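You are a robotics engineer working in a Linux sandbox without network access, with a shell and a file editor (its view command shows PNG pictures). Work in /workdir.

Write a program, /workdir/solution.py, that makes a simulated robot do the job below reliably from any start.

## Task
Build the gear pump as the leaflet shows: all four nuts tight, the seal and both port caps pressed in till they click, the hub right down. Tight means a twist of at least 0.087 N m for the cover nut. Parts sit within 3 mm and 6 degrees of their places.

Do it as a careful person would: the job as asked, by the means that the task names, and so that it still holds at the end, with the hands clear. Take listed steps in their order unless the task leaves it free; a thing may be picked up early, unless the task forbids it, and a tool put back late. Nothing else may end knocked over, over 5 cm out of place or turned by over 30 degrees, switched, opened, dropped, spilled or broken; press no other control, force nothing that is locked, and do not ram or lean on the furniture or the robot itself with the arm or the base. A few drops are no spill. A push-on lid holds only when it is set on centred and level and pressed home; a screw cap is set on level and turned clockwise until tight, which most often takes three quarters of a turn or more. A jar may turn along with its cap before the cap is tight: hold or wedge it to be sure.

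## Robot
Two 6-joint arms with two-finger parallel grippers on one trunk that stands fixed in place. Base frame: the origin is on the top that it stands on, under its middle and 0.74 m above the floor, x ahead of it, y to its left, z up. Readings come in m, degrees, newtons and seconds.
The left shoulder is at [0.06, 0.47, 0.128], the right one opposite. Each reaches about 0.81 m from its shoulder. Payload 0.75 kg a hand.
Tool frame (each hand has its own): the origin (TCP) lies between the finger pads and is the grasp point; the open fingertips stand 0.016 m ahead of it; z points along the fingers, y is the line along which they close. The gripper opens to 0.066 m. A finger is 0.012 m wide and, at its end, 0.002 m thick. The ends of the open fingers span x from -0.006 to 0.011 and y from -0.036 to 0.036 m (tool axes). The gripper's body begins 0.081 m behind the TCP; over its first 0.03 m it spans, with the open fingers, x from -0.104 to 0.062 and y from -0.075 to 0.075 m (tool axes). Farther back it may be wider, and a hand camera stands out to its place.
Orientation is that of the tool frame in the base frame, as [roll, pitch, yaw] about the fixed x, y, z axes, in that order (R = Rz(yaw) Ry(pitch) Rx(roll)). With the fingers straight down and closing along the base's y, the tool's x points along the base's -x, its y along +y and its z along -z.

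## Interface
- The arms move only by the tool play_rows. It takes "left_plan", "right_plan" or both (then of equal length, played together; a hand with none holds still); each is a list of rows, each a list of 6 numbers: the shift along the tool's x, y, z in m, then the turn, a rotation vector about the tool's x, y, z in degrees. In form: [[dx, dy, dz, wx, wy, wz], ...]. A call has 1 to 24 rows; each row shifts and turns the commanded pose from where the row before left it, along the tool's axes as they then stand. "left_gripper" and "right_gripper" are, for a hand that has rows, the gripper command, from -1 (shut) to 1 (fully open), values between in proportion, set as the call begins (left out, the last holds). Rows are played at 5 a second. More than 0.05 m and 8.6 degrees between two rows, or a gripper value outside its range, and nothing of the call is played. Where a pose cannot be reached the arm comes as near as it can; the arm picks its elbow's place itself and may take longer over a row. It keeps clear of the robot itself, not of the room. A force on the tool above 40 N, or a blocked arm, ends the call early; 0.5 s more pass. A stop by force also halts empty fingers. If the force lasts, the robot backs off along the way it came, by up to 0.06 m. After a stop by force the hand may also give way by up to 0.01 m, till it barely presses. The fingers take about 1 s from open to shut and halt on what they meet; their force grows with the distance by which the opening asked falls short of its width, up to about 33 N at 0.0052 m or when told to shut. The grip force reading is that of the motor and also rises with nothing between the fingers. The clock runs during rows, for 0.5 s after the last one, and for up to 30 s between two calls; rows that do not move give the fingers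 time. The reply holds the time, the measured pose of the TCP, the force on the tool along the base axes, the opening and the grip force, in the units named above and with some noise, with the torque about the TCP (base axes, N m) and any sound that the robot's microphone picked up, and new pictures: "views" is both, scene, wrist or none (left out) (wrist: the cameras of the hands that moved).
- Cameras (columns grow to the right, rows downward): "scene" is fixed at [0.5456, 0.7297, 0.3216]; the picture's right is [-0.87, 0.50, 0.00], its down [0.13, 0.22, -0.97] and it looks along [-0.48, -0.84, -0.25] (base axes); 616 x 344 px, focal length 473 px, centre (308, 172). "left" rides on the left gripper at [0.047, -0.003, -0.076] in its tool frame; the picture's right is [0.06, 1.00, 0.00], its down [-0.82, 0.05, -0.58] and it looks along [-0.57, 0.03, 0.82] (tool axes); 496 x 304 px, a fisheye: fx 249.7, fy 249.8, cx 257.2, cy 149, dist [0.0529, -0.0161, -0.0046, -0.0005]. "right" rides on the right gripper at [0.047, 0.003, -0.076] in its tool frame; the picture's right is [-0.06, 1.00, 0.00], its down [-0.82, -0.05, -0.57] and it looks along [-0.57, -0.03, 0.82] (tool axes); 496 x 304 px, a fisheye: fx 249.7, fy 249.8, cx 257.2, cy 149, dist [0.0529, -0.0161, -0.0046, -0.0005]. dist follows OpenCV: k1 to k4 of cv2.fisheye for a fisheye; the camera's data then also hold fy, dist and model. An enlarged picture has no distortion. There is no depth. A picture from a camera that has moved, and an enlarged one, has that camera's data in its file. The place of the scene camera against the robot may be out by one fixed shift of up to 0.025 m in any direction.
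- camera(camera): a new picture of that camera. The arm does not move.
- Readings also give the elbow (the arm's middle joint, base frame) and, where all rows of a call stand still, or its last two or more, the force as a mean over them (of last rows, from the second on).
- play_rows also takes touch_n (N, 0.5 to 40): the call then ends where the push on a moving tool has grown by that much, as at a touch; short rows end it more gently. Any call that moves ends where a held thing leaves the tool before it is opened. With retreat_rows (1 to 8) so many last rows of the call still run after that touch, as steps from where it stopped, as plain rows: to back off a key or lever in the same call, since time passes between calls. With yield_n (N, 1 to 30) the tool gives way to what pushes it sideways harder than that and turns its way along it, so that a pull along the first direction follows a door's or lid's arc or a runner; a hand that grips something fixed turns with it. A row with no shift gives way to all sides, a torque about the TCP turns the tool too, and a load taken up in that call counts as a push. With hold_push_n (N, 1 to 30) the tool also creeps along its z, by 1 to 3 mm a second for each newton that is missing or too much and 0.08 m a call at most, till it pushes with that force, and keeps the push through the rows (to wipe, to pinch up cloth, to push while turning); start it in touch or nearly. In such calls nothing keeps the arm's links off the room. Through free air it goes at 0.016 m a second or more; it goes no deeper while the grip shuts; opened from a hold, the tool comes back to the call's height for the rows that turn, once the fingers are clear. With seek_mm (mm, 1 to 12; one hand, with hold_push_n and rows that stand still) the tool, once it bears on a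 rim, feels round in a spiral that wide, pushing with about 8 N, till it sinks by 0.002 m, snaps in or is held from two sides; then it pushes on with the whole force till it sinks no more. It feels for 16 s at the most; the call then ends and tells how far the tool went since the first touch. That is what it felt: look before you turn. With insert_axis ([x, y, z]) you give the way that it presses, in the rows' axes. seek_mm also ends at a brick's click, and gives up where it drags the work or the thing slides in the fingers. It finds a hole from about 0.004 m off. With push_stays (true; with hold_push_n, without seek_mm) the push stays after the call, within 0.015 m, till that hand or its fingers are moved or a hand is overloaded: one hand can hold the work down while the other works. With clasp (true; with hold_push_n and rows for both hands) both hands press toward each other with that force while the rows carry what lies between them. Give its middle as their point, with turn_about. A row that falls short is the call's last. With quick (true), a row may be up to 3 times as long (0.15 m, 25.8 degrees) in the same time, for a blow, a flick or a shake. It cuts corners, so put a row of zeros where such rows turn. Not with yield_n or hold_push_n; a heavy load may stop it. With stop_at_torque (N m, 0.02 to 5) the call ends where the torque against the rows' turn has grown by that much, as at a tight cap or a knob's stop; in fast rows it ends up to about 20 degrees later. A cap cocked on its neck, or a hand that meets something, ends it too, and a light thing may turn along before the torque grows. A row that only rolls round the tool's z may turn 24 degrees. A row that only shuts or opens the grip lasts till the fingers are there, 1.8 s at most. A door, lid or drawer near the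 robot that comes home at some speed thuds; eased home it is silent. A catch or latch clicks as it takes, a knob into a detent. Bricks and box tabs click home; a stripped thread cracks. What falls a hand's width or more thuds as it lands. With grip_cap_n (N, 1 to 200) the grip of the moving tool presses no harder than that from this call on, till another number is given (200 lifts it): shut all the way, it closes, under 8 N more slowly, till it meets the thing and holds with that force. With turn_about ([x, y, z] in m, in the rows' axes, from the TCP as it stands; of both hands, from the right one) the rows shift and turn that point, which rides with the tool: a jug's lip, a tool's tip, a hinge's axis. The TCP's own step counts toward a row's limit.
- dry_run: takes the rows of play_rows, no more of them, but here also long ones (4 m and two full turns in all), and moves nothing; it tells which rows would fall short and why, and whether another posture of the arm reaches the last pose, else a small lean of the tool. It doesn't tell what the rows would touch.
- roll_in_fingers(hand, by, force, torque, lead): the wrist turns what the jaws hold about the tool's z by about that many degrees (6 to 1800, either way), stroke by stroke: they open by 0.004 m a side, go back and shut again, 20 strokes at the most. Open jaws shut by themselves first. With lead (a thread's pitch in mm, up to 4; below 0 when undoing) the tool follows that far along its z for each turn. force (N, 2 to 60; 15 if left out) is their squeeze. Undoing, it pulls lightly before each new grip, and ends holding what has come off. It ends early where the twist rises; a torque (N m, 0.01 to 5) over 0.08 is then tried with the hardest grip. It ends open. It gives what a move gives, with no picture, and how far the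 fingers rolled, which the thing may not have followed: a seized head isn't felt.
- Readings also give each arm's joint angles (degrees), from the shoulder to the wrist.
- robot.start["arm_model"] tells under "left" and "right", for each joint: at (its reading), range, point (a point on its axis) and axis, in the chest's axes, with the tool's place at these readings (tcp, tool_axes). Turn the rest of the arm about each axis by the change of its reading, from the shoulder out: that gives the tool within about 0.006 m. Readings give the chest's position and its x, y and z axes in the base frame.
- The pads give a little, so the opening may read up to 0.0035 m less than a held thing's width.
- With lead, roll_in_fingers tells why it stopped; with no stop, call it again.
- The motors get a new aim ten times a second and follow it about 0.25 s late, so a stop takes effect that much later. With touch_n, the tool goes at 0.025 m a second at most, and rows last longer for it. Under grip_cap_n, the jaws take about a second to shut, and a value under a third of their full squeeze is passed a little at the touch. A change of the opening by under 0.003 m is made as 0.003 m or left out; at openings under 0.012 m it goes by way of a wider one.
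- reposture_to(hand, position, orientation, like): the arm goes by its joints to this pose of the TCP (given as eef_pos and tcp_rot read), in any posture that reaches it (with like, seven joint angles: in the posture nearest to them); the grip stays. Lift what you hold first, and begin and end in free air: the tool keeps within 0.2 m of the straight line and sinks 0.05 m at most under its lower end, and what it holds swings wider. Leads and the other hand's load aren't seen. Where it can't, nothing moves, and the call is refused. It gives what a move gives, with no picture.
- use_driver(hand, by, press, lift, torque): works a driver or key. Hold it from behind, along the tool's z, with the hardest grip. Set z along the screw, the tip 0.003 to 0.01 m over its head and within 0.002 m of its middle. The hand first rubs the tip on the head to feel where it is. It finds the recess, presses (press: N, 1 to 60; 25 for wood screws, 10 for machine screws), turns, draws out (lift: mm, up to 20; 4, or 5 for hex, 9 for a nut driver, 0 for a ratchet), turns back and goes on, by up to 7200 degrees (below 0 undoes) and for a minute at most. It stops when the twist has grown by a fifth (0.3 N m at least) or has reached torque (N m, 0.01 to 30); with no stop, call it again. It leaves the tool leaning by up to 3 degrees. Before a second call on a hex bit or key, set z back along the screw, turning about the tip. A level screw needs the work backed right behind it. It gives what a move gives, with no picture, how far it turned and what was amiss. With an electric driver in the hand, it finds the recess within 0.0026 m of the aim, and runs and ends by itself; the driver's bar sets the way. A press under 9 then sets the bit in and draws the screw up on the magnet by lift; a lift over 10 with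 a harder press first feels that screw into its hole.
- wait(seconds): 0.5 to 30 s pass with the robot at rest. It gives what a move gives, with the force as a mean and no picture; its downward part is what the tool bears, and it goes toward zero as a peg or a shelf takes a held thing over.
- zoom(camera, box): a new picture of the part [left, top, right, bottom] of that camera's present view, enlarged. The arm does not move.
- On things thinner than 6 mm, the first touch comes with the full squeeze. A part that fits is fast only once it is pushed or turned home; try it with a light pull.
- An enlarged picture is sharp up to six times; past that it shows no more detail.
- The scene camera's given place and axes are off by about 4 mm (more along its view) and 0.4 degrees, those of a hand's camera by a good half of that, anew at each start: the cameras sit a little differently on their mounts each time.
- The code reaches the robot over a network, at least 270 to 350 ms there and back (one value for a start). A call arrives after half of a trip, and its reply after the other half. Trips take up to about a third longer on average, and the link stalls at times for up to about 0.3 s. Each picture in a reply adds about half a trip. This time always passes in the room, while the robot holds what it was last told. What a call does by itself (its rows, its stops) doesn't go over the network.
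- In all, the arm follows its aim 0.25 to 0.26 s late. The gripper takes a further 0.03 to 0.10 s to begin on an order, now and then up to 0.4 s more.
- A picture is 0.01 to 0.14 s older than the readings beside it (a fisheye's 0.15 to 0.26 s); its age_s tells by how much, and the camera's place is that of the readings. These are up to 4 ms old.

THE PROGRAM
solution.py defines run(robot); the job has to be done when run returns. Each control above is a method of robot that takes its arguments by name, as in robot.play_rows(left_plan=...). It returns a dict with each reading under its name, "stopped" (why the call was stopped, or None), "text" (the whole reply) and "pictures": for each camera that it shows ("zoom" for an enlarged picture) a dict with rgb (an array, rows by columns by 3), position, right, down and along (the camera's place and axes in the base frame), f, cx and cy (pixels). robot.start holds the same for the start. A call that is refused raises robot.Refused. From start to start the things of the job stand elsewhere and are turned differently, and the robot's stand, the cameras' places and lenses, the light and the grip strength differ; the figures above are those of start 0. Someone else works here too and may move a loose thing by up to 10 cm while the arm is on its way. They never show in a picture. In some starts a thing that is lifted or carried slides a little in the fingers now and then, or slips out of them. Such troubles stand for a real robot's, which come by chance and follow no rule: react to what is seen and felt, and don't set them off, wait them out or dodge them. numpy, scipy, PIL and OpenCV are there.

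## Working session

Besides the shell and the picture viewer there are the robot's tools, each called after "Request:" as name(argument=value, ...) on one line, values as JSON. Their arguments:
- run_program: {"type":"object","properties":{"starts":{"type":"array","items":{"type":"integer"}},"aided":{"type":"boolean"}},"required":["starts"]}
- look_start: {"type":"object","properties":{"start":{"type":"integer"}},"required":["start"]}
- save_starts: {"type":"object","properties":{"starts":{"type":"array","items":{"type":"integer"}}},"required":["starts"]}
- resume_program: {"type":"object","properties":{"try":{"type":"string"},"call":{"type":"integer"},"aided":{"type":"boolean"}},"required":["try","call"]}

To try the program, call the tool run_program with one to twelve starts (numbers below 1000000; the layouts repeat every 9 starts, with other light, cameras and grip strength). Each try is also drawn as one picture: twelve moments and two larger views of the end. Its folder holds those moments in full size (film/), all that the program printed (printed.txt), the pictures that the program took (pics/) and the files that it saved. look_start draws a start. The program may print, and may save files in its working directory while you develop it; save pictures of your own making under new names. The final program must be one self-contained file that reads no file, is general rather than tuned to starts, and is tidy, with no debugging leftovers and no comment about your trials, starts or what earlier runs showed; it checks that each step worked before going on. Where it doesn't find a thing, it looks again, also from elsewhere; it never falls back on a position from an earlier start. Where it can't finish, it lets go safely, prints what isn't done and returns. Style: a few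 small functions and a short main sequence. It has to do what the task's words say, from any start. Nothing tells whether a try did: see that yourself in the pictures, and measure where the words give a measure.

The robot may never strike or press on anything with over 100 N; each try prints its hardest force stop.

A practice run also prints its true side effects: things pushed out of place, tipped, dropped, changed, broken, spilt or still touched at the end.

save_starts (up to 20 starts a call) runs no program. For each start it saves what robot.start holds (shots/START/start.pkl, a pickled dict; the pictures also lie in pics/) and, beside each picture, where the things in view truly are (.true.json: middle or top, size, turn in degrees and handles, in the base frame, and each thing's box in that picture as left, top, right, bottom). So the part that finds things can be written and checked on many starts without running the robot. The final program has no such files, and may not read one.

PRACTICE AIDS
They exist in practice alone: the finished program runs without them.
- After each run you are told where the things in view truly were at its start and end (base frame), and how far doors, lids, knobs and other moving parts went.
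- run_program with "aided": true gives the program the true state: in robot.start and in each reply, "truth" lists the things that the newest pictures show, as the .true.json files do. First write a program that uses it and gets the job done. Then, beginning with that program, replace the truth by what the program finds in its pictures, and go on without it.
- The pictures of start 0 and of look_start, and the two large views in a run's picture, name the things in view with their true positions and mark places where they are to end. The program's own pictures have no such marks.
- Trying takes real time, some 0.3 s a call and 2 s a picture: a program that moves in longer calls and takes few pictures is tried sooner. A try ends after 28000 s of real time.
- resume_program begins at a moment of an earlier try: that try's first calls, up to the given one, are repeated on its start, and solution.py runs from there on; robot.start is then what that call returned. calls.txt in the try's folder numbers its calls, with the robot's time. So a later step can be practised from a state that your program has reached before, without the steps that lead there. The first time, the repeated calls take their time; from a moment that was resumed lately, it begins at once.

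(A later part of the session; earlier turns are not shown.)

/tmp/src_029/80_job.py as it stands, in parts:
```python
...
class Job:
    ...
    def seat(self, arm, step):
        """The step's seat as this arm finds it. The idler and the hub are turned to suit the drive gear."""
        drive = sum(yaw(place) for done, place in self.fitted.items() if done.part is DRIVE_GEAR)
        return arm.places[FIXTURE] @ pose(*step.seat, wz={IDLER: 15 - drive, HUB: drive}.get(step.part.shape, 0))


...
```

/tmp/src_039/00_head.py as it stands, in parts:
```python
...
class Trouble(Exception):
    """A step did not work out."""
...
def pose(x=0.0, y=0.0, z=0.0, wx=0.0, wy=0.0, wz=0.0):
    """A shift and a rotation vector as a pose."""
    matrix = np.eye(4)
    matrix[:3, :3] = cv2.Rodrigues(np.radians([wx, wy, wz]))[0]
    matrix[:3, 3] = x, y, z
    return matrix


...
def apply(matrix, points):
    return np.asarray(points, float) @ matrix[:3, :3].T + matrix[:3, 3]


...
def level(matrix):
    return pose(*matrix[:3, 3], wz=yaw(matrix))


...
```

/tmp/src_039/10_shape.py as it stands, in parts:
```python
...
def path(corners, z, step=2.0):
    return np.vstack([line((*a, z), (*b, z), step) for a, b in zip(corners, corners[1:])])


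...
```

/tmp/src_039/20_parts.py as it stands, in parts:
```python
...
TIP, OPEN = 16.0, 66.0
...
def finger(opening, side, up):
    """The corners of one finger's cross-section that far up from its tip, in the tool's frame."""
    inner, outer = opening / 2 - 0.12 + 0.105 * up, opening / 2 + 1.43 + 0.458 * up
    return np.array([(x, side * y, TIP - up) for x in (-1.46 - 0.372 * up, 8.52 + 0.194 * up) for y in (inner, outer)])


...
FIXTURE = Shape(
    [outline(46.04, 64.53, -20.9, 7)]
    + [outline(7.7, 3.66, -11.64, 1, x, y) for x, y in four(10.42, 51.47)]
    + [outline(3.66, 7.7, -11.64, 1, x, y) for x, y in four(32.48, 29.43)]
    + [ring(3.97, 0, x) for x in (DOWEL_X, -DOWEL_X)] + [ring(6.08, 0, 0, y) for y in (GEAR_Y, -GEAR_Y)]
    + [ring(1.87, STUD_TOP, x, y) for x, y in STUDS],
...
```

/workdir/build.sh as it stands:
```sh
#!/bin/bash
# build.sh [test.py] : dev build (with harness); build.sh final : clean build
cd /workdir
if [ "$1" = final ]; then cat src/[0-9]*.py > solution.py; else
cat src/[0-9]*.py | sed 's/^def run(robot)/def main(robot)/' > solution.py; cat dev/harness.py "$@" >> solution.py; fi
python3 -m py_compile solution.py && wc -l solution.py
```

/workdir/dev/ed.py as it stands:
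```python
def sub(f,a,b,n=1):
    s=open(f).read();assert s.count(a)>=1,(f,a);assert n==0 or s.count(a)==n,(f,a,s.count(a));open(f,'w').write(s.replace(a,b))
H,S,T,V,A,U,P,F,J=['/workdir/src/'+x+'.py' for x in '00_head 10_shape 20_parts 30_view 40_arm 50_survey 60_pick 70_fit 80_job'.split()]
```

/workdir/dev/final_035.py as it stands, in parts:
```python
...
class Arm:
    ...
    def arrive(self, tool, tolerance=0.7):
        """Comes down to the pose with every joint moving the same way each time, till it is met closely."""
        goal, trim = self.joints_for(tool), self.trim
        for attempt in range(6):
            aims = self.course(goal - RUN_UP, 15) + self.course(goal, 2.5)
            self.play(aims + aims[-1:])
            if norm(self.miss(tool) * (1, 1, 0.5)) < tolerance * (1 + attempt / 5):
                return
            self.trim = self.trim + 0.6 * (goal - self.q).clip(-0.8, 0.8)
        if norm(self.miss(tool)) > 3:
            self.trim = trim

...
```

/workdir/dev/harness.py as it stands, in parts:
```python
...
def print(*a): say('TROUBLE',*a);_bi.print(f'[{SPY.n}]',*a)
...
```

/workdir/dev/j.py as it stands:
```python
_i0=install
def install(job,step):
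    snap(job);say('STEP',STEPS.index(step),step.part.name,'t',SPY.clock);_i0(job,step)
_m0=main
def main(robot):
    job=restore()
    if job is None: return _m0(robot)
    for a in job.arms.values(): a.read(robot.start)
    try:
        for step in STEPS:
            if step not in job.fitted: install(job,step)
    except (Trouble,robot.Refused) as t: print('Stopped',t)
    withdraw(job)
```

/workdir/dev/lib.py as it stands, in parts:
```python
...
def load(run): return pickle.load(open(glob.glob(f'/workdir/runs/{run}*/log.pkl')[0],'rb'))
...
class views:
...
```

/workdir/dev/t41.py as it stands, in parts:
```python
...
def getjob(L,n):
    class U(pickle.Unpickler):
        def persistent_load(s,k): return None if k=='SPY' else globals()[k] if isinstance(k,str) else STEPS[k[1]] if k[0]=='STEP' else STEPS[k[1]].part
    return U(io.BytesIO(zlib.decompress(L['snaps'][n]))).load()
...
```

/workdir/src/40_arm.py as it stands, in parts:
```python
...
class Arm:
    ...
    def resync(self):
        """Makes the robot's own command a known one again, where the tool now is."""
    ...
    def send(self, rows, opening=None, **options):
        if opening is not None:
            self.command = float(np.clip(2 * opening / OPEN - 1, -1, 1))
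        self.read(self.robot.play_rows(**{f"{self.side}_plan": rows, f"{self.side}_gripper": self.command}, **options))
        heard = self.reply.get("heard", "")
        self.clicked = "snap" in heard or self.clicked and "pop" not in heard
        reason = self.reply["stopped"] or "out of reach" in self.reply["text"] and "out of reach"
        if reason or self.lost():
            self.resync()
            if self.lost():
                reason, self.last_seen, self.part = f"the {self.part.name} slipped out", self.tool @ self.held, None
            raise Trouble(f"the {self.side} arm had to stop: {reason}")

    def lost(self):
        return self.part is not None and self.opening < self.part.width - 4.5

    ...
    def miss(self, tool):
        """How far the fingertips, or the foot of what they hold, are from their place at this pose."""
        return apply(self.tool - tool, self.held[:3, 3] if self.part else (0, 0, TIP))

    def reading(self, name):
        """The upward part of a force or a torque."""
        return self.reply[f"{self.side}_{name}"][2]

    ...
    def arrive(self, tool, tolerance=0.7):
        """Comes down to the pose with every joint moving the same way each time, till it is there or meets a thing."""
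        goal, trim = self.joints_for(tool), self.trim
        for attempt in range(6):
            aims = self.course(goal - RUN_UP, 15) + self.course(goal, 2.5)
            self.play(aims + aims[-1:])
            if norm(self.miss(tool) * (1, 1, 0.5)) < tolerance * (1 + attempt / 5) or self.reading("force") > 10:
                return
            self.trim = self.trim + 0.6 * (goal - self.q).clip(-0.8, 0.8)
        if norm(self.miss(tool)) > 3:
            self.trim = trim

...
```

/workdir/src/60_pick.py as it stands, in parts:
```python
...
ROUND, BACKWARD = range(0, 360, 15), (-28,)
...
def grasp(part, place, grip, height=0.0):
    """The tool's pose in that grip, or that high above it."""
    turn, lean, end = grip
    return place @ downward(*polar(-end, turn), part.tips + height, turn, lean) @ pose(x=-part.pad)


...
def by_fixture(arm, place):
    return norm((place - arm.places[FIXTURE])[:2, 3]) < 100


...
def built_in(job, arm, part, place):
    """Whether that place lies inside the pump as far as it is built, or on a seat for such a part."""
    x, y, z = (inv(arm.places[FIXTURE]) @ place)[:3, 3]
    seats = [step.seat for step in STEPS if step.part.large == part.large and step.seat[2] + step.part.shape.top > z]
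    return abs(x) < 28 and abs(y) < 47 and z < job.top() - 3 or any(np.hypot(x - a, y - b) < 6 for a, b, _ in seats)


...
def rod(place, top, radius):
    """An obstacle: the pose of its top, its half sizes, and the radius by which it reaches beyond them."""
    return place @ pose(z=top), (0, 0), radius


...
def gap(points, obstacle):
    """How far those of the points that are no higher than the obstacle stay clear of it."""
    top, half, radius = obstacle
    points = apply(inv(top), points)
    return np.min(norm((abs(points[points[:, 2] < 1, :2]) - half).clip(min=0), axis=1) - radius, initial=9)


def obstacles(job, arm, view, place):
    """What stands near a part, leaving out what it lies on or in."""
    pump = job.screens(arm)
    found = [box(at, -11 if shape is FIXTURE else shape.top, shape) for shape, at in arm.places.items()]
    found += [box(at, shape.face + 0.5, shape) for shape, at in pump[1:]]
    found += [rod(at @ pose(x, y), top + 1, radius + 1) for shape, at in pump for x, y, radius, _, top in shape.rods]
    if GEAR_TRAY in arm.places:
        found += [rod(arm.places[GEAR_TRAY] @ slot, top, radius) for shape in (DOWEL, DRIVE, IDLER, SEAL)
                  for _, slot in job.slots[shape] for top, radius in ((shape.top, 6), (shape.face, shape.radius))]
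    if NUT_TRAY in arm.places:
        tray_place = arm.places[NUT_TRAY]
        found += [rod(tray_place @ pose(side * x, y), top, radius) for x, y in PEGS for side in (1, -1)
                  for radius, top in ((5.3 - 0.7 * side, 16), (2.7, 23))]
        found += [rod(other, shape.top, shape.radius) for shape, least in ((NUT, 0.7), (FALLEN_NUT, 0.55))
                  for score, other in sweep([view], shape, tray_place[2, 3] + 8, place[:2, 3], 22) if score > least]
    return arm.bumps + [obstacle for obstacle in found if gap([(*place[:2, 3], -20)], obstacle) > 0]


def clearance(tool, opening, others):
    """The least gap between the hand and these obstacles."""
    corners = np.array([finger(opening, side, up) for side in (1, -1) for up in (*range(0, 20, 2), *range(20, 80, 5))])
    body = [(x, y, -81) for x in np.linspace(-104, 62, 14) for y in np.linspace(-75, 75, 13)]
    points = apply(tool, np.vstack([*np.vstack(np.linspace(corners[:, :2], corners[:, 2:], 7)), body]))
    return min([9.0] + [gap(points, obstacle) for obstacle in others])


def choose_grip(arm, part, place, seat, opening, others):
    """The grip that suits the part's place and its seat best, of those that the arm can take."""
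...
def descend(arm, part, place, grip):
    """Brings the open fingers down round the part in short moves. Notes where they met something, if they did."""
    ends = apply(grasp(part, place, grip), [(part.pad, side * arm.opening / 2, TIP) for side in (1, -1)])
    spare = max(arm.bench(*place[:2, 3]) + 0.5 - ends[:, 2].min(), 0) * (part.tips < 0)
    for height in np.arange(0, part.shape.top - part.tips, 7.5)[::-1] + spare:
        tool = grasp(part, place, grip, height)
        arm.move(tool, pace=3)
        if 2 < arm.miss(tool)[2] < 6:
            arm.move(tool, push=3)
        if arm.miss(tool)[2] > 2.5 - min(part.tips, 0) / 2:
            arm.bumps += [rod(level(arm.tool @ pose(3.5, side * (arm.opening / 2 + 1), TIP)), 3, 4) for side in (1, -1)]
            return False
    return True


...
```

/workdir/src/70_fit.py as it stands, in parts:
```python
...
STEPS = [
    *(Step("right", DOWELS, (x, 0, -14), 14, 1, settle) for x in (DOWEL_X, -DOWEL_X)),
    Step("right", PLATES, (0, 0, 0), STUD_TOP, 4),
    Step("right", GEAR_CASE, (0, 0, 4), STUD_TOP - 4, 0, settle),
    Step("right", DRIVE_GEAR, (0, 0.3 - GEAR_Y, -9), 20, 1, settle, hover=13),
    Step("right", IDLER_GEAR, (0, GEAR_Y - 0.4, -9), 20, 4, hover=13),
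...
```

```bash
cd /workdir; f=runs/040_start624/trace.txt; n=$(grep -n "^DROP" $f | tail -1 | cut -d: -f1); sed -n "$n,\$p" $f | grep -vE "search@|fit@|look f|stops so far: [0-9], the hardest at 40 N$" | cut -c1-170 | sed -n 1,40p; f=runs/040_start626/trace.txt; n=$(grep -n "^DROP" $f | tail -1 | cut -d: -f1); sed -n "$n,\$p" $f | grep -vE "fit@|reach|sup 0.[0-5]" | cut -c1-150 | sed -n 1,50p
```

```text
DROP at [-13.  89. 116.]
   # 352 play_rows heard: thud
TRUE [('thick washer', (-18.0, -37.0, 79.0), 0), ('thick washer', (-13.0, 88.0, 2.0), 0), ('thick washer', (18.0, 36.0, 79.0), 180)]
TROUBLE dropped; trying again
  356 t787.7 l mv [ 97.2  97.7 152.7] err [-0.   0.2 -2.9] [ 0.3  0.  -0. ] F [0.7, 0.7, -3.4] w 36.5 
  357 t790.2 l mv [ 92.3  60.7 115. ] err [-0.9 -0.5 -0.4] [ 0.   0.1 -0. ] F [1.5, 0.7, 2.4] w 65.6 
  359 t794.5 l mv [ 85.2  57.7 115. ] err [-1.4 -1.8  1.2] [-0.3  0.2 -0.2] F [0.9, -1.7, 2.3] w 65.6 
CHECK washer least 0 None
  362 t800.7 l mv [140.  153.1 220. ] err [-0.4 -0.7 -0.5] [-0.1  0.1  0.1] F [-0.3, -5.3, 1.9] w 65.6 
  SPOT WASHER [ 97. 103.] [[98.0, 105.0, 7.0], [99.0, 107.0, 15.0], [97.0, 102.0, -1.0]] cpu 0.63
  364 reach True 7 [ 98. 102.   5.] q [ 84.  15. 113.  -1.  52.  -6.]
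  GRIP washer (90, 0, 0) clear 9.0 cpu 0.06
  365 t806.0 l mv [ 98.  101.5 112.2] err [-1.2 -1.4  1.2] [-0.3  0.1  0.1] F [1.3, -0.6, 3.3] w 65.6 
  367 reach True 7 [ 95. 105.   4.] q [  85.   14.  114.   -1.   51. -140.]
  GRIP washer (315, 0, 0) clear 3.03 cpu 0.19
  369 t814.3 l mv [ 95.  104.8 103.9] err [-0.2 -0.6 -0.9] [0.2 0.1 0.1] F [0.9, -3.5, 1.4] w 28.6 
  370 t818.7 l ARR [ 95.  104.9  12.7] err [ 2.8 -3.7  9.3] [-1.1 -0.1  0.4] F [1.5, 8.6, 17.1] w 27.5 
   # 372 play_rows stops so far: 1, the hardest at 40 N | stopped in row 7 (left hand): the force on the tool passed its limit at 40 N (the readings are from after the st
TROUBLE the left arm had to stop: stopped in row 7 (left hand): the force on the tool passed its limit at 40 N (the readings are from after the stop); the commanded pose 
  374 t827.9 l mv [ 99.2 101.4 114.9] err [-0.5  0.3 -2. ] [0.3 0.2 0.2] F [-0.3, -0.1, -4.3] w 29.0 
  376 t835.7 l mv [ 92.3  60.7 115. ] err [-0.6 -0.8 -0.2] [-0.1  0.2  0.1] F [0.5, -1.1, 2.5] w 66.0 
  378 t840.0 l mv [ 85.2  57.7 115. ] err [-0.  -1.4  1.1] [-0.1  0.2  0.1] F [0.5, -1.9, 3.0] w 66.0 
CHECK washer least 0 None
  381 t846.2 l mv [140.  149.7 220. ] err [ 0.5 -1.6  0.5] [-0.1  0.   0. ] F [0.3, -6.6, 1.7] w 66.0 
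  SPOT WASHER [ 99. 100.] [[98.0, 103.0, 7.0], [99.0, 106.0, 15.0], [97.0, 101.0, -1.0]] cpu 0.56
  383 reach True 7 [ 98. 100.   5.] q [ 84.  15. 112.  -0.  52.  -6.]
  GRIP washer (90, 0, 0) clear 9.0 cpu 0.05
  384 t851.4 l mv [ 98.4 100.2 112.2] err [-1.  -1.   1.5] [-0.3  0.1  0.1] F [0.7, -2.9, 1.7] w 66.0 
  386 reach True 7 [ 95. 105.   4.] q [  84.   14.  114.   -1.   51. -141.]
  GRIP washer (315, 0, 0) clear 3.01 cpu 0.18
  388 t859.7 l mv [ 95.2 104.8 103.9] err [-1.3 -1.1  1.1] [-0.2 -0.  -0.1] F [0.4, -5.6, -0.2] w 29.0 
  389 t864.2 l ARR [ 95.2 104.9  12.7] err [ 2.6 -3.8  9.4] [-1.  -0.1  0.4] F [1.8, 5.9, 17.0] w 27.7 
   # 391 play_rows stops so far: 2, the hardest at 40 N | stopped in row 7 (left hand): the force on the tool passed its limit at 40 N (the readings are from after the st
TROUBLE the left arm had to stop: stopped in row 7 (left hand): the force on the tool passed its limit at 40 N (the readings are from after the stop); the commanded pose 
  393 t872.8 l mv [ 99.2 101.4 114.8] err [-0.5  1.  -1.7] [0.3 0.1 0.2] F [-0.4, -0.1, -4.0] w 28.6 
  395 t880.6 l mv [ 92.3  60.7 115. ] err [-1.3  0.1  0.2] [-0.1  0.1 -0.1] F [0.8, 0.9, 1.8] w 65.6 
  397 t884.9 l mv [ 85.2  57.7 115. ] err [-0.3 -0.9  0.7] [0.  0.2 0.2] F [0.1, -0.8, 2.0] w 65.6 
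CHECK washer least 0 None
  400 t891.1 l mv [140.  149.5 220. ] err [ 0.9 -0.8 -1. ] [0.2 0.  0. ] F [0.2, -3.9, -0.4] w 65.6 
  SPOT WASHER [99. 99.] [[98.0, 103.0, 7.0], [99.0, 106.0, 15.0], [97.0, 101.0, -1.0]] cpu 0.59
DROP at [ -4. 158. 110.]
   # 374 play_rows heard: thud
TRUE [('thick washer', (-44.0, 160.0, 2.0), 180), ('thick washer', (-19.0, -37.0, 79.0), 0), ('thick washer', (16.0, 123.0, 6.0), 150), ('thick washer
TROUBLE dropped; trying again
  378 t809.9 l mv [102.2 166.4 148.3] err [-0.1 -0.1 -1.2] [ 0.2  0.  -0.1] F [-0.3, 0.3, -3.4] w 36.6 
  379 t813.0 l mv [ 88.6  60.4 115. ] err [-0.7  2.  -2.6] [0.6 0.1 0.2] F [-0.4, 3.1, 0.3] w 65.5 
  380 look f1152
  381 t817.2 l mv [ 81.6  57.4 115. ] err [-0.4 -1.2  0.6] [-0.2  0.   0.3] F [0.7, -0.7, 2.2] w 65.5 
  382 look f1156
CHECK washer least 0 None
  384 t823.5 l mv [140.  221.1 220. ] err [-0.  -0.2  2.5] [-0.2  0.   0.1] F [-0.1, -5.3, 1.8] w 65.5 
  385 look f1038
    search@385 WASHER [ 65.4 175.5   8.1   0. ] d [-0.  -0.1 -0.1  0.  -0.   0. ] sup 0.98
    search@385 WASHER [ 67.3 177.8  16.    0. ] d [-0.  -0.1 -0.1  0.  -0.   0. ] sup 0.97
    search@385 WASHER [ 63.4 173.1   0.2  -0. ] d [-0. -0.  0. -0.  0. -0.] sup 0.98
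    search@385 WASHER [ 67.3 177.8  16.    0. ] d [-0.1 -0.2 -0.1  0.  -0.   0. ] sup 0.97
    search@385 WASHER [ 65.4 175.5   8.1   0. ] d [-0.2 -0.2 -0.1  0.  -0.   0. ] sup 0.98
    search@385 WASHER [ 63.4 173.1   0.2  -0. ] d [-0.2 -0.1  0.  -0.   0.  -0. ] sup 0.98
    search@385 WASHER [ 63.4 173.1   0.2  -0. ] d [ 0.1  0.1  0.  -0.   0.  -0. ] sup 0.98
    search@385 WASHER [ 67.3 177.8  16.    0. ] d [ 0.1  0.  -0.1  0.  -0.   0. ] sup 0.97
    search@385 WASHER [ 65.4 175.5   8.1   0. ] d [ 0.1  0.  -0.1  0.  -0.   0. ] sup 0.98
    search@385 WASHER [150.4 173.9   8.2  -0. ] d [ 0.2 -0.5  0.  -0.  -0.  -0. ] sup 0.61
    search@385 WASHER [150.4 173.9   8.2  -0. ] d [ 0.1 -0.4  0.  -0.  -0.  -0. ] sup 0.61
    search@385 WASHER [150.4 173.9   8.2  -0. ] d [ 0.  -0.8  0.  -0.  -0.  -0. ] sup 0.61
    search@385 WASHER [123.  136.5   8.1   0. ] d [-0.2 -1.2 -0.   0.  -0.   0. ] sup 0.62
    search@385 WASHER [123.  136.4   8.2   0. ] d [-0.2 -1.2 -0.   0.  -0.   0. ] sup 0.62
  SPOT WASHER [102. 171.] [[65.0, 175.0, 8.0], [63.0, 173.0, 0.0], [67.0, 178.0, 16.0]] cpu 0.58
  GRIP washer (90, 0, 0) clear 9.0 cpu 0.06
  387 t829.6 l mv [ 65.4 172.5  35.9] err [ 0.6 -1.1  1.2] [-0.2  0.1  0.4] F [0.6, -0.8, 2.9] w 65.5 
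  388 look f895
    search@388 WASHER [ 65.2 177.9   7.9   0. ] d [-0.2  2.5 -0.3  0.  -0.   0. ] sup 0.73
    search@388 WASHER [ 64.6 180.3  16.1   0. ] d [-0.6  2.  -0.1  0.   0.   0. ] sup 0.61
    search@388 WASHER [ 64.9 175.2   0.5  -0. ] d [-0.5  2.6  0.3 -0.  -0.  -0. ] sup 0.92
  GRIP washer (90, 0, 0) clear 9.0 cpu 0.2
  390 t832.3 l mv [ 64.9 172.2  20.3] err [ 0.9 -1.7  1.6] [-0.3  0.1  0.3] F [0.4, -0.3, 2.4] w 28.5 
  393 t840.6 l ARR [ 64.9 172.2   6.3] err [-0.5  0.  -0.1] [-0.1  0.   0. ] F [0.2, -0.9, 2.2] w 28.5 
  394 look f1197
    search@394 WASHER [ 65.2 175.5   1.1  -0. ] d [ 0.3  0.3  0.6 -0.1 -0.  -0. ] sup 0.95
  395 t842.9 l mv [ 65.2 172.5   0.7] err [-1.3  0.3  0.6] [-0.  -0.   0.1] F [0.8, -1.3, 2.7] w 28.5 
  396 grip 0.0 -> w 15.5 f 31.6 [ 63.5 173.1   0.8]
  397 t847.4 l mv [ 65.2 172.5  25.7] err [-1.   2.2 -1.5] [ 0.3 -0.1  0.2] F [0.3, 0.4, -3.6] w 15.5 
  PICK washer True
  399 t851.9 l mv [ 88.6  47.9 107. ] err [-0.8  0.9 -0.2] [ 0.3 -0.1 -0.1] F [0.1, -1.3, 2.9] w 15.5 
  400 look f960
  HAND [-0.  -1.8 -0. ] [-0.3  0.   0.4]
  402 t859.4 l ARR [88.6 48.3 97.4] err [-0.2  0.4 -0.1] [ 0.1 -0.1  0. ] F [0.9, -1.0, 2.4] w 15.5 
  403 t862.6 l mv [88.6 48.3 86.9] err [-0.2  0.6 -0.2] [ 0.2 -0.2  0.1] F [1.1, -0.1, 2.1] w 15.5 
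  404 t864.5 l mv [88.6 48.3 83.4] err [-0.3  0.8  0. ] [ 0.1 -0.2  0.1] F [1.3, -2.1, 2.6] w 15.5 
  LOWER True 6.04
  405 grip 24.7 -> w 24.8 f 0.1 [87.5 49.8 81.9]
```

View /workdir/runs/040_start624/film.png

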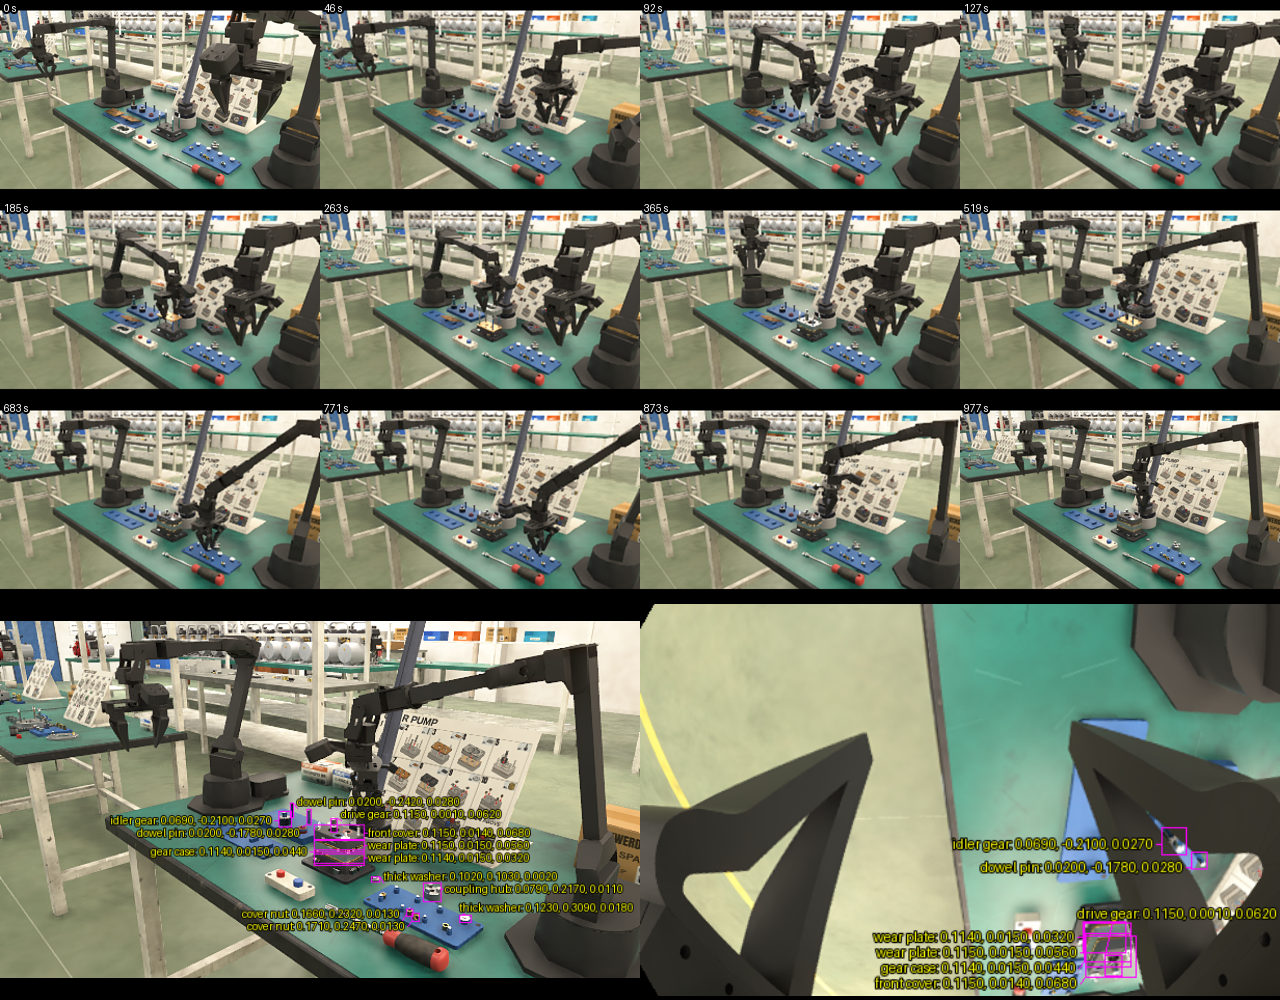

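```bash
cd /workdir/dev; python3 - <<'E'
from ed import *
sub(P,'''    """Whether that place lies inside the pump as far as it is built, or on a seat for such a part."""''',
'''    """Whether that place lies inside the pump as far as it is built, or over one of the part's seats."""''')
sub(P,'''    seats = [step.seat for step in STEPS if step.part.large == part.large and step.seat[2] + step.part.shape.top > z]
''','''    seats = [step.seat for step in STEPS if step.part is part]
''')
sub(A,'''            self.resync()
            if self.lost():
                reason, self.last_seen, self.part = f"the {self.part.name} slipped out", self.tool @ self.held, None
''','''            self.resync()
            if self.lost():
                reason, self.last_seen, self.part = f"the {self.part.name} slipped out", self.tool @ self.held, None
            elif "force" in reason:
                self.shun()
''')
sub(A,'''    def lost(self):
''','''    def shun(self):
        """Notes that the hand has met something, so that its fingers go elsewhere next time."""
        self.bumps += [level(self.tool @ pose(3.5, side * (self.opening / 2 + 1), TIP)) for side in (1, -1)]

    def lost(self):
''')
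sub(A,'''        """Comes down to the pose with every joint moving the same way each time, till it is there or meets a thing."""''',
'''        """Comes down to the pose with every joint moving the same way each time, till it is met closely."""''')
sub(A,''' or self.reading("force") > 10:
                return
''',''':
                return
            if self.miss(tool)[2] > 3 and self.reading("force") > 10:
                self.shun()
                raise Trouble(f"something is in the {self.side} hand's way")
''')
sub(P,'''            arm.bumps += [rod(level(arm.tool @ pose(3.5, side * (arm.opening / 2 + 1), TIP)), 3, 4) for side in (1, -1)]
''','''            arm.shun()
''')
sub(P,'''    """Brings the open fingers down round the part in short moves. Notes where they met something, if they did."""''',
'''    """Brings the open fingers down round the part in short moves, unless they meet something."""''')
sub(P,'''    return arm.bumps + [obstacle for obstacle in found if gap([(*place[:2, 3], -20)], obstacle) > 0]''',
'''    found = [obstacle for obstacle in found if gap([(*place[:2, 3], -20)], obstacle) > 0]
    return found + [rod(bump, 3, 4) for bump in arm.bumps]''')
sub(P,'''    """The least gap between the hand and these obstacles."""
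    corners = np.array([finger(opening, side, up) for side in (1, -1) for up in (*range(0, 20, 2), *range(20, 80, 5))])
    body = [(x, y, -81) for x in np.linspace(-104, 62, 14) for y in np.linspace(-75, 75, 13)]
    points = apply(tool, np.vstack([*np.vstack(np.linspace(corners[:, :2], corners[:, 2:], 7)), body]))
''','''    """The least gap between the hand and these obstacles, with a margin round the fingers' roots."""
    corners = np.array([finger(opening, side, up) for side in (1, -1) for up in (*range(0, 20, 2), *range(20, 95, 5))])
    corners[..., :2] *= 1 + (-10 - corners[..., 2:]).clip(0, 40) / 250
    body = [(x, y, -81) for x in np.linspace(-104, 62, 14) for y in np.linspace(-75, 75, 13)]
    camera = [(x, y, 0.7 * x - 105) for x in range(35, 70, 6) for y in range(-24, 25, 6)]
    points = apply(tool, np.vstack([*np.vstack(np.linspace(corners[:, :2], corners[:, 2:], 7)), body, camera]))
''')
E
cd ..; ./build.sh dev/j.py; awk 'length>120' src/*.py; cat dev/t41.py | head -30; cat dev/sum.py | head -40
```

```text
1513 solution.py
from lib import *
import io,zlib,re
def getjob(L,n):
    class U(pickle.Unpickler):
        def persistent_load(s,k): return None if k=='SPY' else globals()[k] if isinstance(k,str) else STEPS[k[1]] if k[0]=='STEP' else STEPS[k[1]].part
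    return U(io.BytesIO(zlib.decompress(L['snaps'][n]))).load()
if __name__=='__main__':
  for run in sys.argv[1:]:
    L=load(run);ns=sorted(L['snaps']);R={e['n']:e for e in L['log']};looks={e['n']:e for e in L['ev'] if e['ev']=='look'};o=[]
    for k,(a,b) in enumerate(zip(ns,ns[1:]+[10**6])):
        job=getjob(L,a);step=STEPS[k];part=step.part;arm=job.arms[step.side];arm.bumps=[];arm.reaches=lambda *a:True
        c=[e for e in L['ev'] if e['ev']=='fit' and a<e['n']<b and globals()[e['shape']] is part.shape and e['opening']<60 or 0]
        c=[e for e in L['ev'] if e['ev']=='fit' and a<e['n']<b and globals()[e['shape']] is part.shape and (e['opening']<60 or part.large) and not on_fixture(arm,e['place']) and e['tool'][2,3]<130]
        if not c: continue
        e=c[-1] if k!=19 else c[0];l=looks[e['n']];v=View(R[e['n']]['r']['pictures']['zoom'],l['q'],fingers(l['opening'])[1],[]);v.camera,v.tool=l['camera'],l['tool']
        op=min(part.width + (7 if 9 < part.width < 11 else 12), OPEN);ob=obstacles(job,arm,v,e['place']);t=time.time()
        g=choose_grip(arm,part,e['place'],job.seat(arm,step),op,ob)
        o.append(f"{k}:{g and (g[0],g[1])}{g and round(clearance(grasp(part,e['place'],g),op,ob),1)}"+('' if coloured(v,part,e['place']) else 'COL')+(f' t{time.time()-t:.1f}' if time.time()-t>1 else ''))
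    print(run,' '.join(o).replace(', ',','))
import sys,glob,re
def c(s): return re.sub(r'\[ ','[',re.sub(r' +',' ',s)).replace('-0. ','0 ').replace('. ',' ').replace('.]',']').replace(' ]',']')
for run in sys.argv[1:]:
  for d in sorted(glob.glob(f'/workdir/runs/{run}*')):
    T=open(d+'/trace.txt').read();out=[];nuts=[];zs=[]
    for blk in T.split('\nSTEP ')[1:]:
        L=blk.split('\n');k=L[0].split()[0];o=[]
        for i,l in enumerate(L):
            if 'PICK' in l and 'False' in l: o.append('nopick')
            if 'LOWER False' in l: o.append('hop'+l.split()[-1])
            m=re.search(r'GRIP .*\((\d+), (-?\d+)\) clear (\S+)',l)
            if m and (float(m[3])<1.5 or m[2]!='0') and 'lean'+m[2]+'/'+m[3] not in o: o.append('lean'+m[2]+'/'+m[3])
            if 'GRIP' in l and 'None' in l: o.append('nogrip')
            m=re.search(r'HAND \[(.*)\] \[(.*)\]',l)
            if m and max(abs(float(x)) for x in m[2].split())>1.5: o.append('slid'+c('['+m[2]+']'))
            if l.startswith('TROUBLE'): o.append('T:'+l[8:75])
            if l.startswith('CHECK'):
                s=re.findall(r'sup ([-\d.]+)',L[i-1]);m=re.search(r'\[(.*)\]',l)
                zs.append(f"{s[0] if s else ''}@{m[1].split()[2] if m else None}")
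            if 'roll -3 ' in l: p=[x for x in L[:i] if ' roll ' in x][-1];nuts.append('/'.join(re.search(r'turned (\d+) T (\S+)',p).groups()))
        if sum('SPOT' in l for l in L)>4: o.append(f"spots{sum('SPOT' in l for l in L)}")
        if o: out.append(k+':'+' '.join(o))
    print('==',d.split('/')[-1],'; '.join(out)[:900]);print('   nuts',*nuts)
    if '-v' in sys.argv: print('   chk',' '.join(zs).replace('0.','.'))
```

```bash
cd /workdir/dev; cat > t92.py <<'E'
from t41 import *
new=clearance
def old(tool, opening, others):
    corners = np.array([finger(opening, side, up) for side in (1, -1) for up in (*range(0, 20, 2), *range(20, 80, 5))])
    body = [(x, y, -81) for x in np.linspace(-104, 62, 14) for y in np.linspace(-75, 75, 13)]
    points = apply(tool, np.vstack([*np.vstack(np.linspace(corners[:, :2], corners[:, 2:], 7)), body]))
    return min([9.0] + [gap(points, obstacle) for obstacle in others])
G=choose_grip.__globals__
for run in sorted(glob.glob('/workdir/runs/034_start*')):
    L=load(os.path.basename(run));ns=sorted(L['snaps']);V=views(L);o=[]
    for k,(a,b) in enumerate(zip(ns,ns[1:]+[10**6])):
        job=getjob(L,a);step=STEPS[k];part=step.part;arm=job.arms[step.side];arm.bumps=[];arm.reaches=lambda *a:True
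        if job.slots.get(part.shape): job.slots[part.shape].pop(0)
        c=[e for e in L['ev'] if e['ev']=='fit' and a<e['n']<b and globals()[e['shape']] is part.shape and not by_fixture(arm,e['place']) and e['tool'][2,3]<130]
        if not c: continue
        e=c[-1];v=V[[x['n'] for x in c if x['opening']>60][-1]]
        op=OPEN if part.large else part.width + (12 if part.grips is ROUND else 7);ob=obstacles(job,arm,v,e['place']);r=[]
        for f in old,new:
            G['clearance']=f;g=choose_grip(arm,part,e['place'],arm.places[FIXTURE]@pose(*step.seat),op,ob);r.append((g,g and round(float(f(grasp(part,e['place'],g),op,ob)),1)))
        if r[0][0]!=r[1][0] or r[1][1]<2.5: o.append(f'{k}:{r}')
    print(run[-3:],*o)
E
python3 t92.py
```

```text
400
401 12:[((90, 0, 0), 2.4), ((90, 0, 0), 2.4)]
402
403 15:[((90, 0, 0), 1.1), ((90, 0, 0), 1.1)]
404
405
406
407
408 14:[((90, 0, 0), 2.4), ((90, 0, 0), 2.4)]
409
410 12:[((90, 0, 0), 2.4), ((90, 0, 0), 2.4)]
411
```

```bash
cd /workdir; grep -H -E "slipped|left the tool" runs/0{2[3-9],3[0-9],40}_start*/printed.txt | sed 's/runs\///; s/\/printed.txt//; s/the commanded pose.*//; s/the [a-z]* arm had to stop: //' | cut -c1-120; ls dev/k*.py; cat dev/k3a.py dev/k3b.py 2>/dev/null
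```

```text
025_start3:[115] the wear plate slipped out; trying again
026_start109:[227] the wear plate slipped out; trying again
028_start203:[155] the gear case slipped out; trying again
028_start208:[283] the front cover slipped out; trying again
029_start301:[200] the idler gear slipped out; trying again
029_start302:[355] the washer slipped out; trying again
029_start304:[114] the wear plate slipped out; trying again
029_start306:[214] the idler gear slipped out; trying again
031_start0:[42] the dowel slipped out; trying again
031_start0:[224] the drive gear slipped out; trying again
031_start0:[275] the idler gear slipped out; trying again
031_start1:[41] the dowel slipped out; trying again
031_start1:[883] the dowel slipped out; trying again
031_start1:[908] the drive gear slipped out; trying again
031_start1:[1530] stopped in row 5 (right hand): the held thing left the tool; 
031_start2:[43] the dowel slipped out; trying again
031_start2:[689] the drive gear slipped out; trying again
031_start3:[42] the dowel slipped out; trying again
031_start3:[692] the drive gear slipped out; trying again
031_start3:[831] the idler gear slipped out; trying again
031_start3:[856] the idler gear slipped out; trying again
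031_start4:[42] the dowel slipped out; trying again
031_start4:[142] the drive gear slipped out; trying again
031_start4:[194] the idler gear slipped out; trying again
031_start5:[43] the dowel slipped out; trying again
031_start5:[987] the drive gear slipped out; trying again
031_start5:[1394] the idler gear slipped out; trying again
031_start6:[43] the dowel slipped out; trying again
031_start6:[574] the drive gear slipped out; trying again
031_start6:[663] the idler gear slipped out; trying again
031_start7:[43] the dowel slipped out; trying again
031_start7:[309] the drive gear slipped out; trying again
031_start7:[374] the idler gear slipped out; trying again
031_start7:[392] stopped in row 1 (right hand): the held thing left the tool; 
031_start8:[41] the dowel slipped out; trying again
031_start8:[642] the dowel slipped out; trying again
031_start8:[667] the drive gear slipped out; trying again
032_start1:[43] the dowel slipped out; trying again
032_start1:[151] the drive gear slipped out; trying again
032_start1:[259] the idler gear slipped out; trying again
032_start2:[44] the dowel slipped out; trying again
032_start2:[97] the drive gear slipped out; trying again
032_start3:[43] the dowel slipped out; trying again
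032_start3:[143] the drive gear slipped out; trying again
032_start3:[247] the idler gear slipped out; trying again
032_start5:[44] the dowel slipped out; trying again
032_start5:[234] the drive gear slipped out; trying again
032_start5:[484] the idler gear slipped out; trying again
032_start7:[43] the dowel slipped out; trying again
032_start8:[43] the dowel slipped out; trying again
033_start0:[43] the dowel slipped out; trying again
033_start4:[43] the dowel slipped out; trying again
033_start5:[43] the dowel slipped out; trying again
033_start5:[152] the drive gear slipped out; trying again
033_start5:[264] the idler gear slipped out; trying again
033_start6:[44] the dowel slipped out; trying again
033_start6:[141] the drive gear slipped out; trying again
033_start6:[245] the idler gear slipped out; trying again
033_start7:[43] the dowel slipped out; trying again
033_start8:[43] the dowel slipped out; trying again
033_start8:[350] the drive gear slipped out; trying again
033_start8:[460] the idler gear slipped out; trying again
034_start404:[381] the washer slipped out; trying again
034_start408:[64] the dowel slipped out; trying again
034_start409:[214] the idler gear slipped out; trying again
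034_start409:[272] stopped in row 4 (right hand): the held thing left the tool; 
035_start504:the washer slipped out; trying again
035_start506:the wear plate slipped out; trying again
035_start508:the washer slipped out; trying again
035_start508:the washer slipped out; trying again
038_start613:[137] the wear plate slipped out; trying again
038_start619:[189] the wear plate slipped out; trying again
039_start625:[232] the washer slipped out; trying again
039_start625:[281] the washer slipped out; trying again
040_start621:[384] stopped in row 1 (left hand): the held thing left the tool; 
040_start621:[467] the washer slipped out; trying again
040_start622:[377] the washer slipped out; trying again
dev/k.py
dev/k1.py
dev/k2.py
dev/k3.py
dev/k3a.py
dev/k3b.py
dev/k3c.py
dev/k3d.py
dev/kin0.py
ORDER=2,3,4,6,7;DIST=25,95
def plan(r): return [int(r.choice([2,3,6,6,7]))]
ORDER=2,3,6;DIST=40,190
def plan(r): return [int(r.choice([2,6])),6]
_d0=drag
def drag(arm,part,place,others):
    say('DRAG',np.round(unpose(place)));_d0(arm,part,place,others)
```

```bash
cd /workdir; ./build.sh dev/j.py
```

```text
1513 solution.py
```

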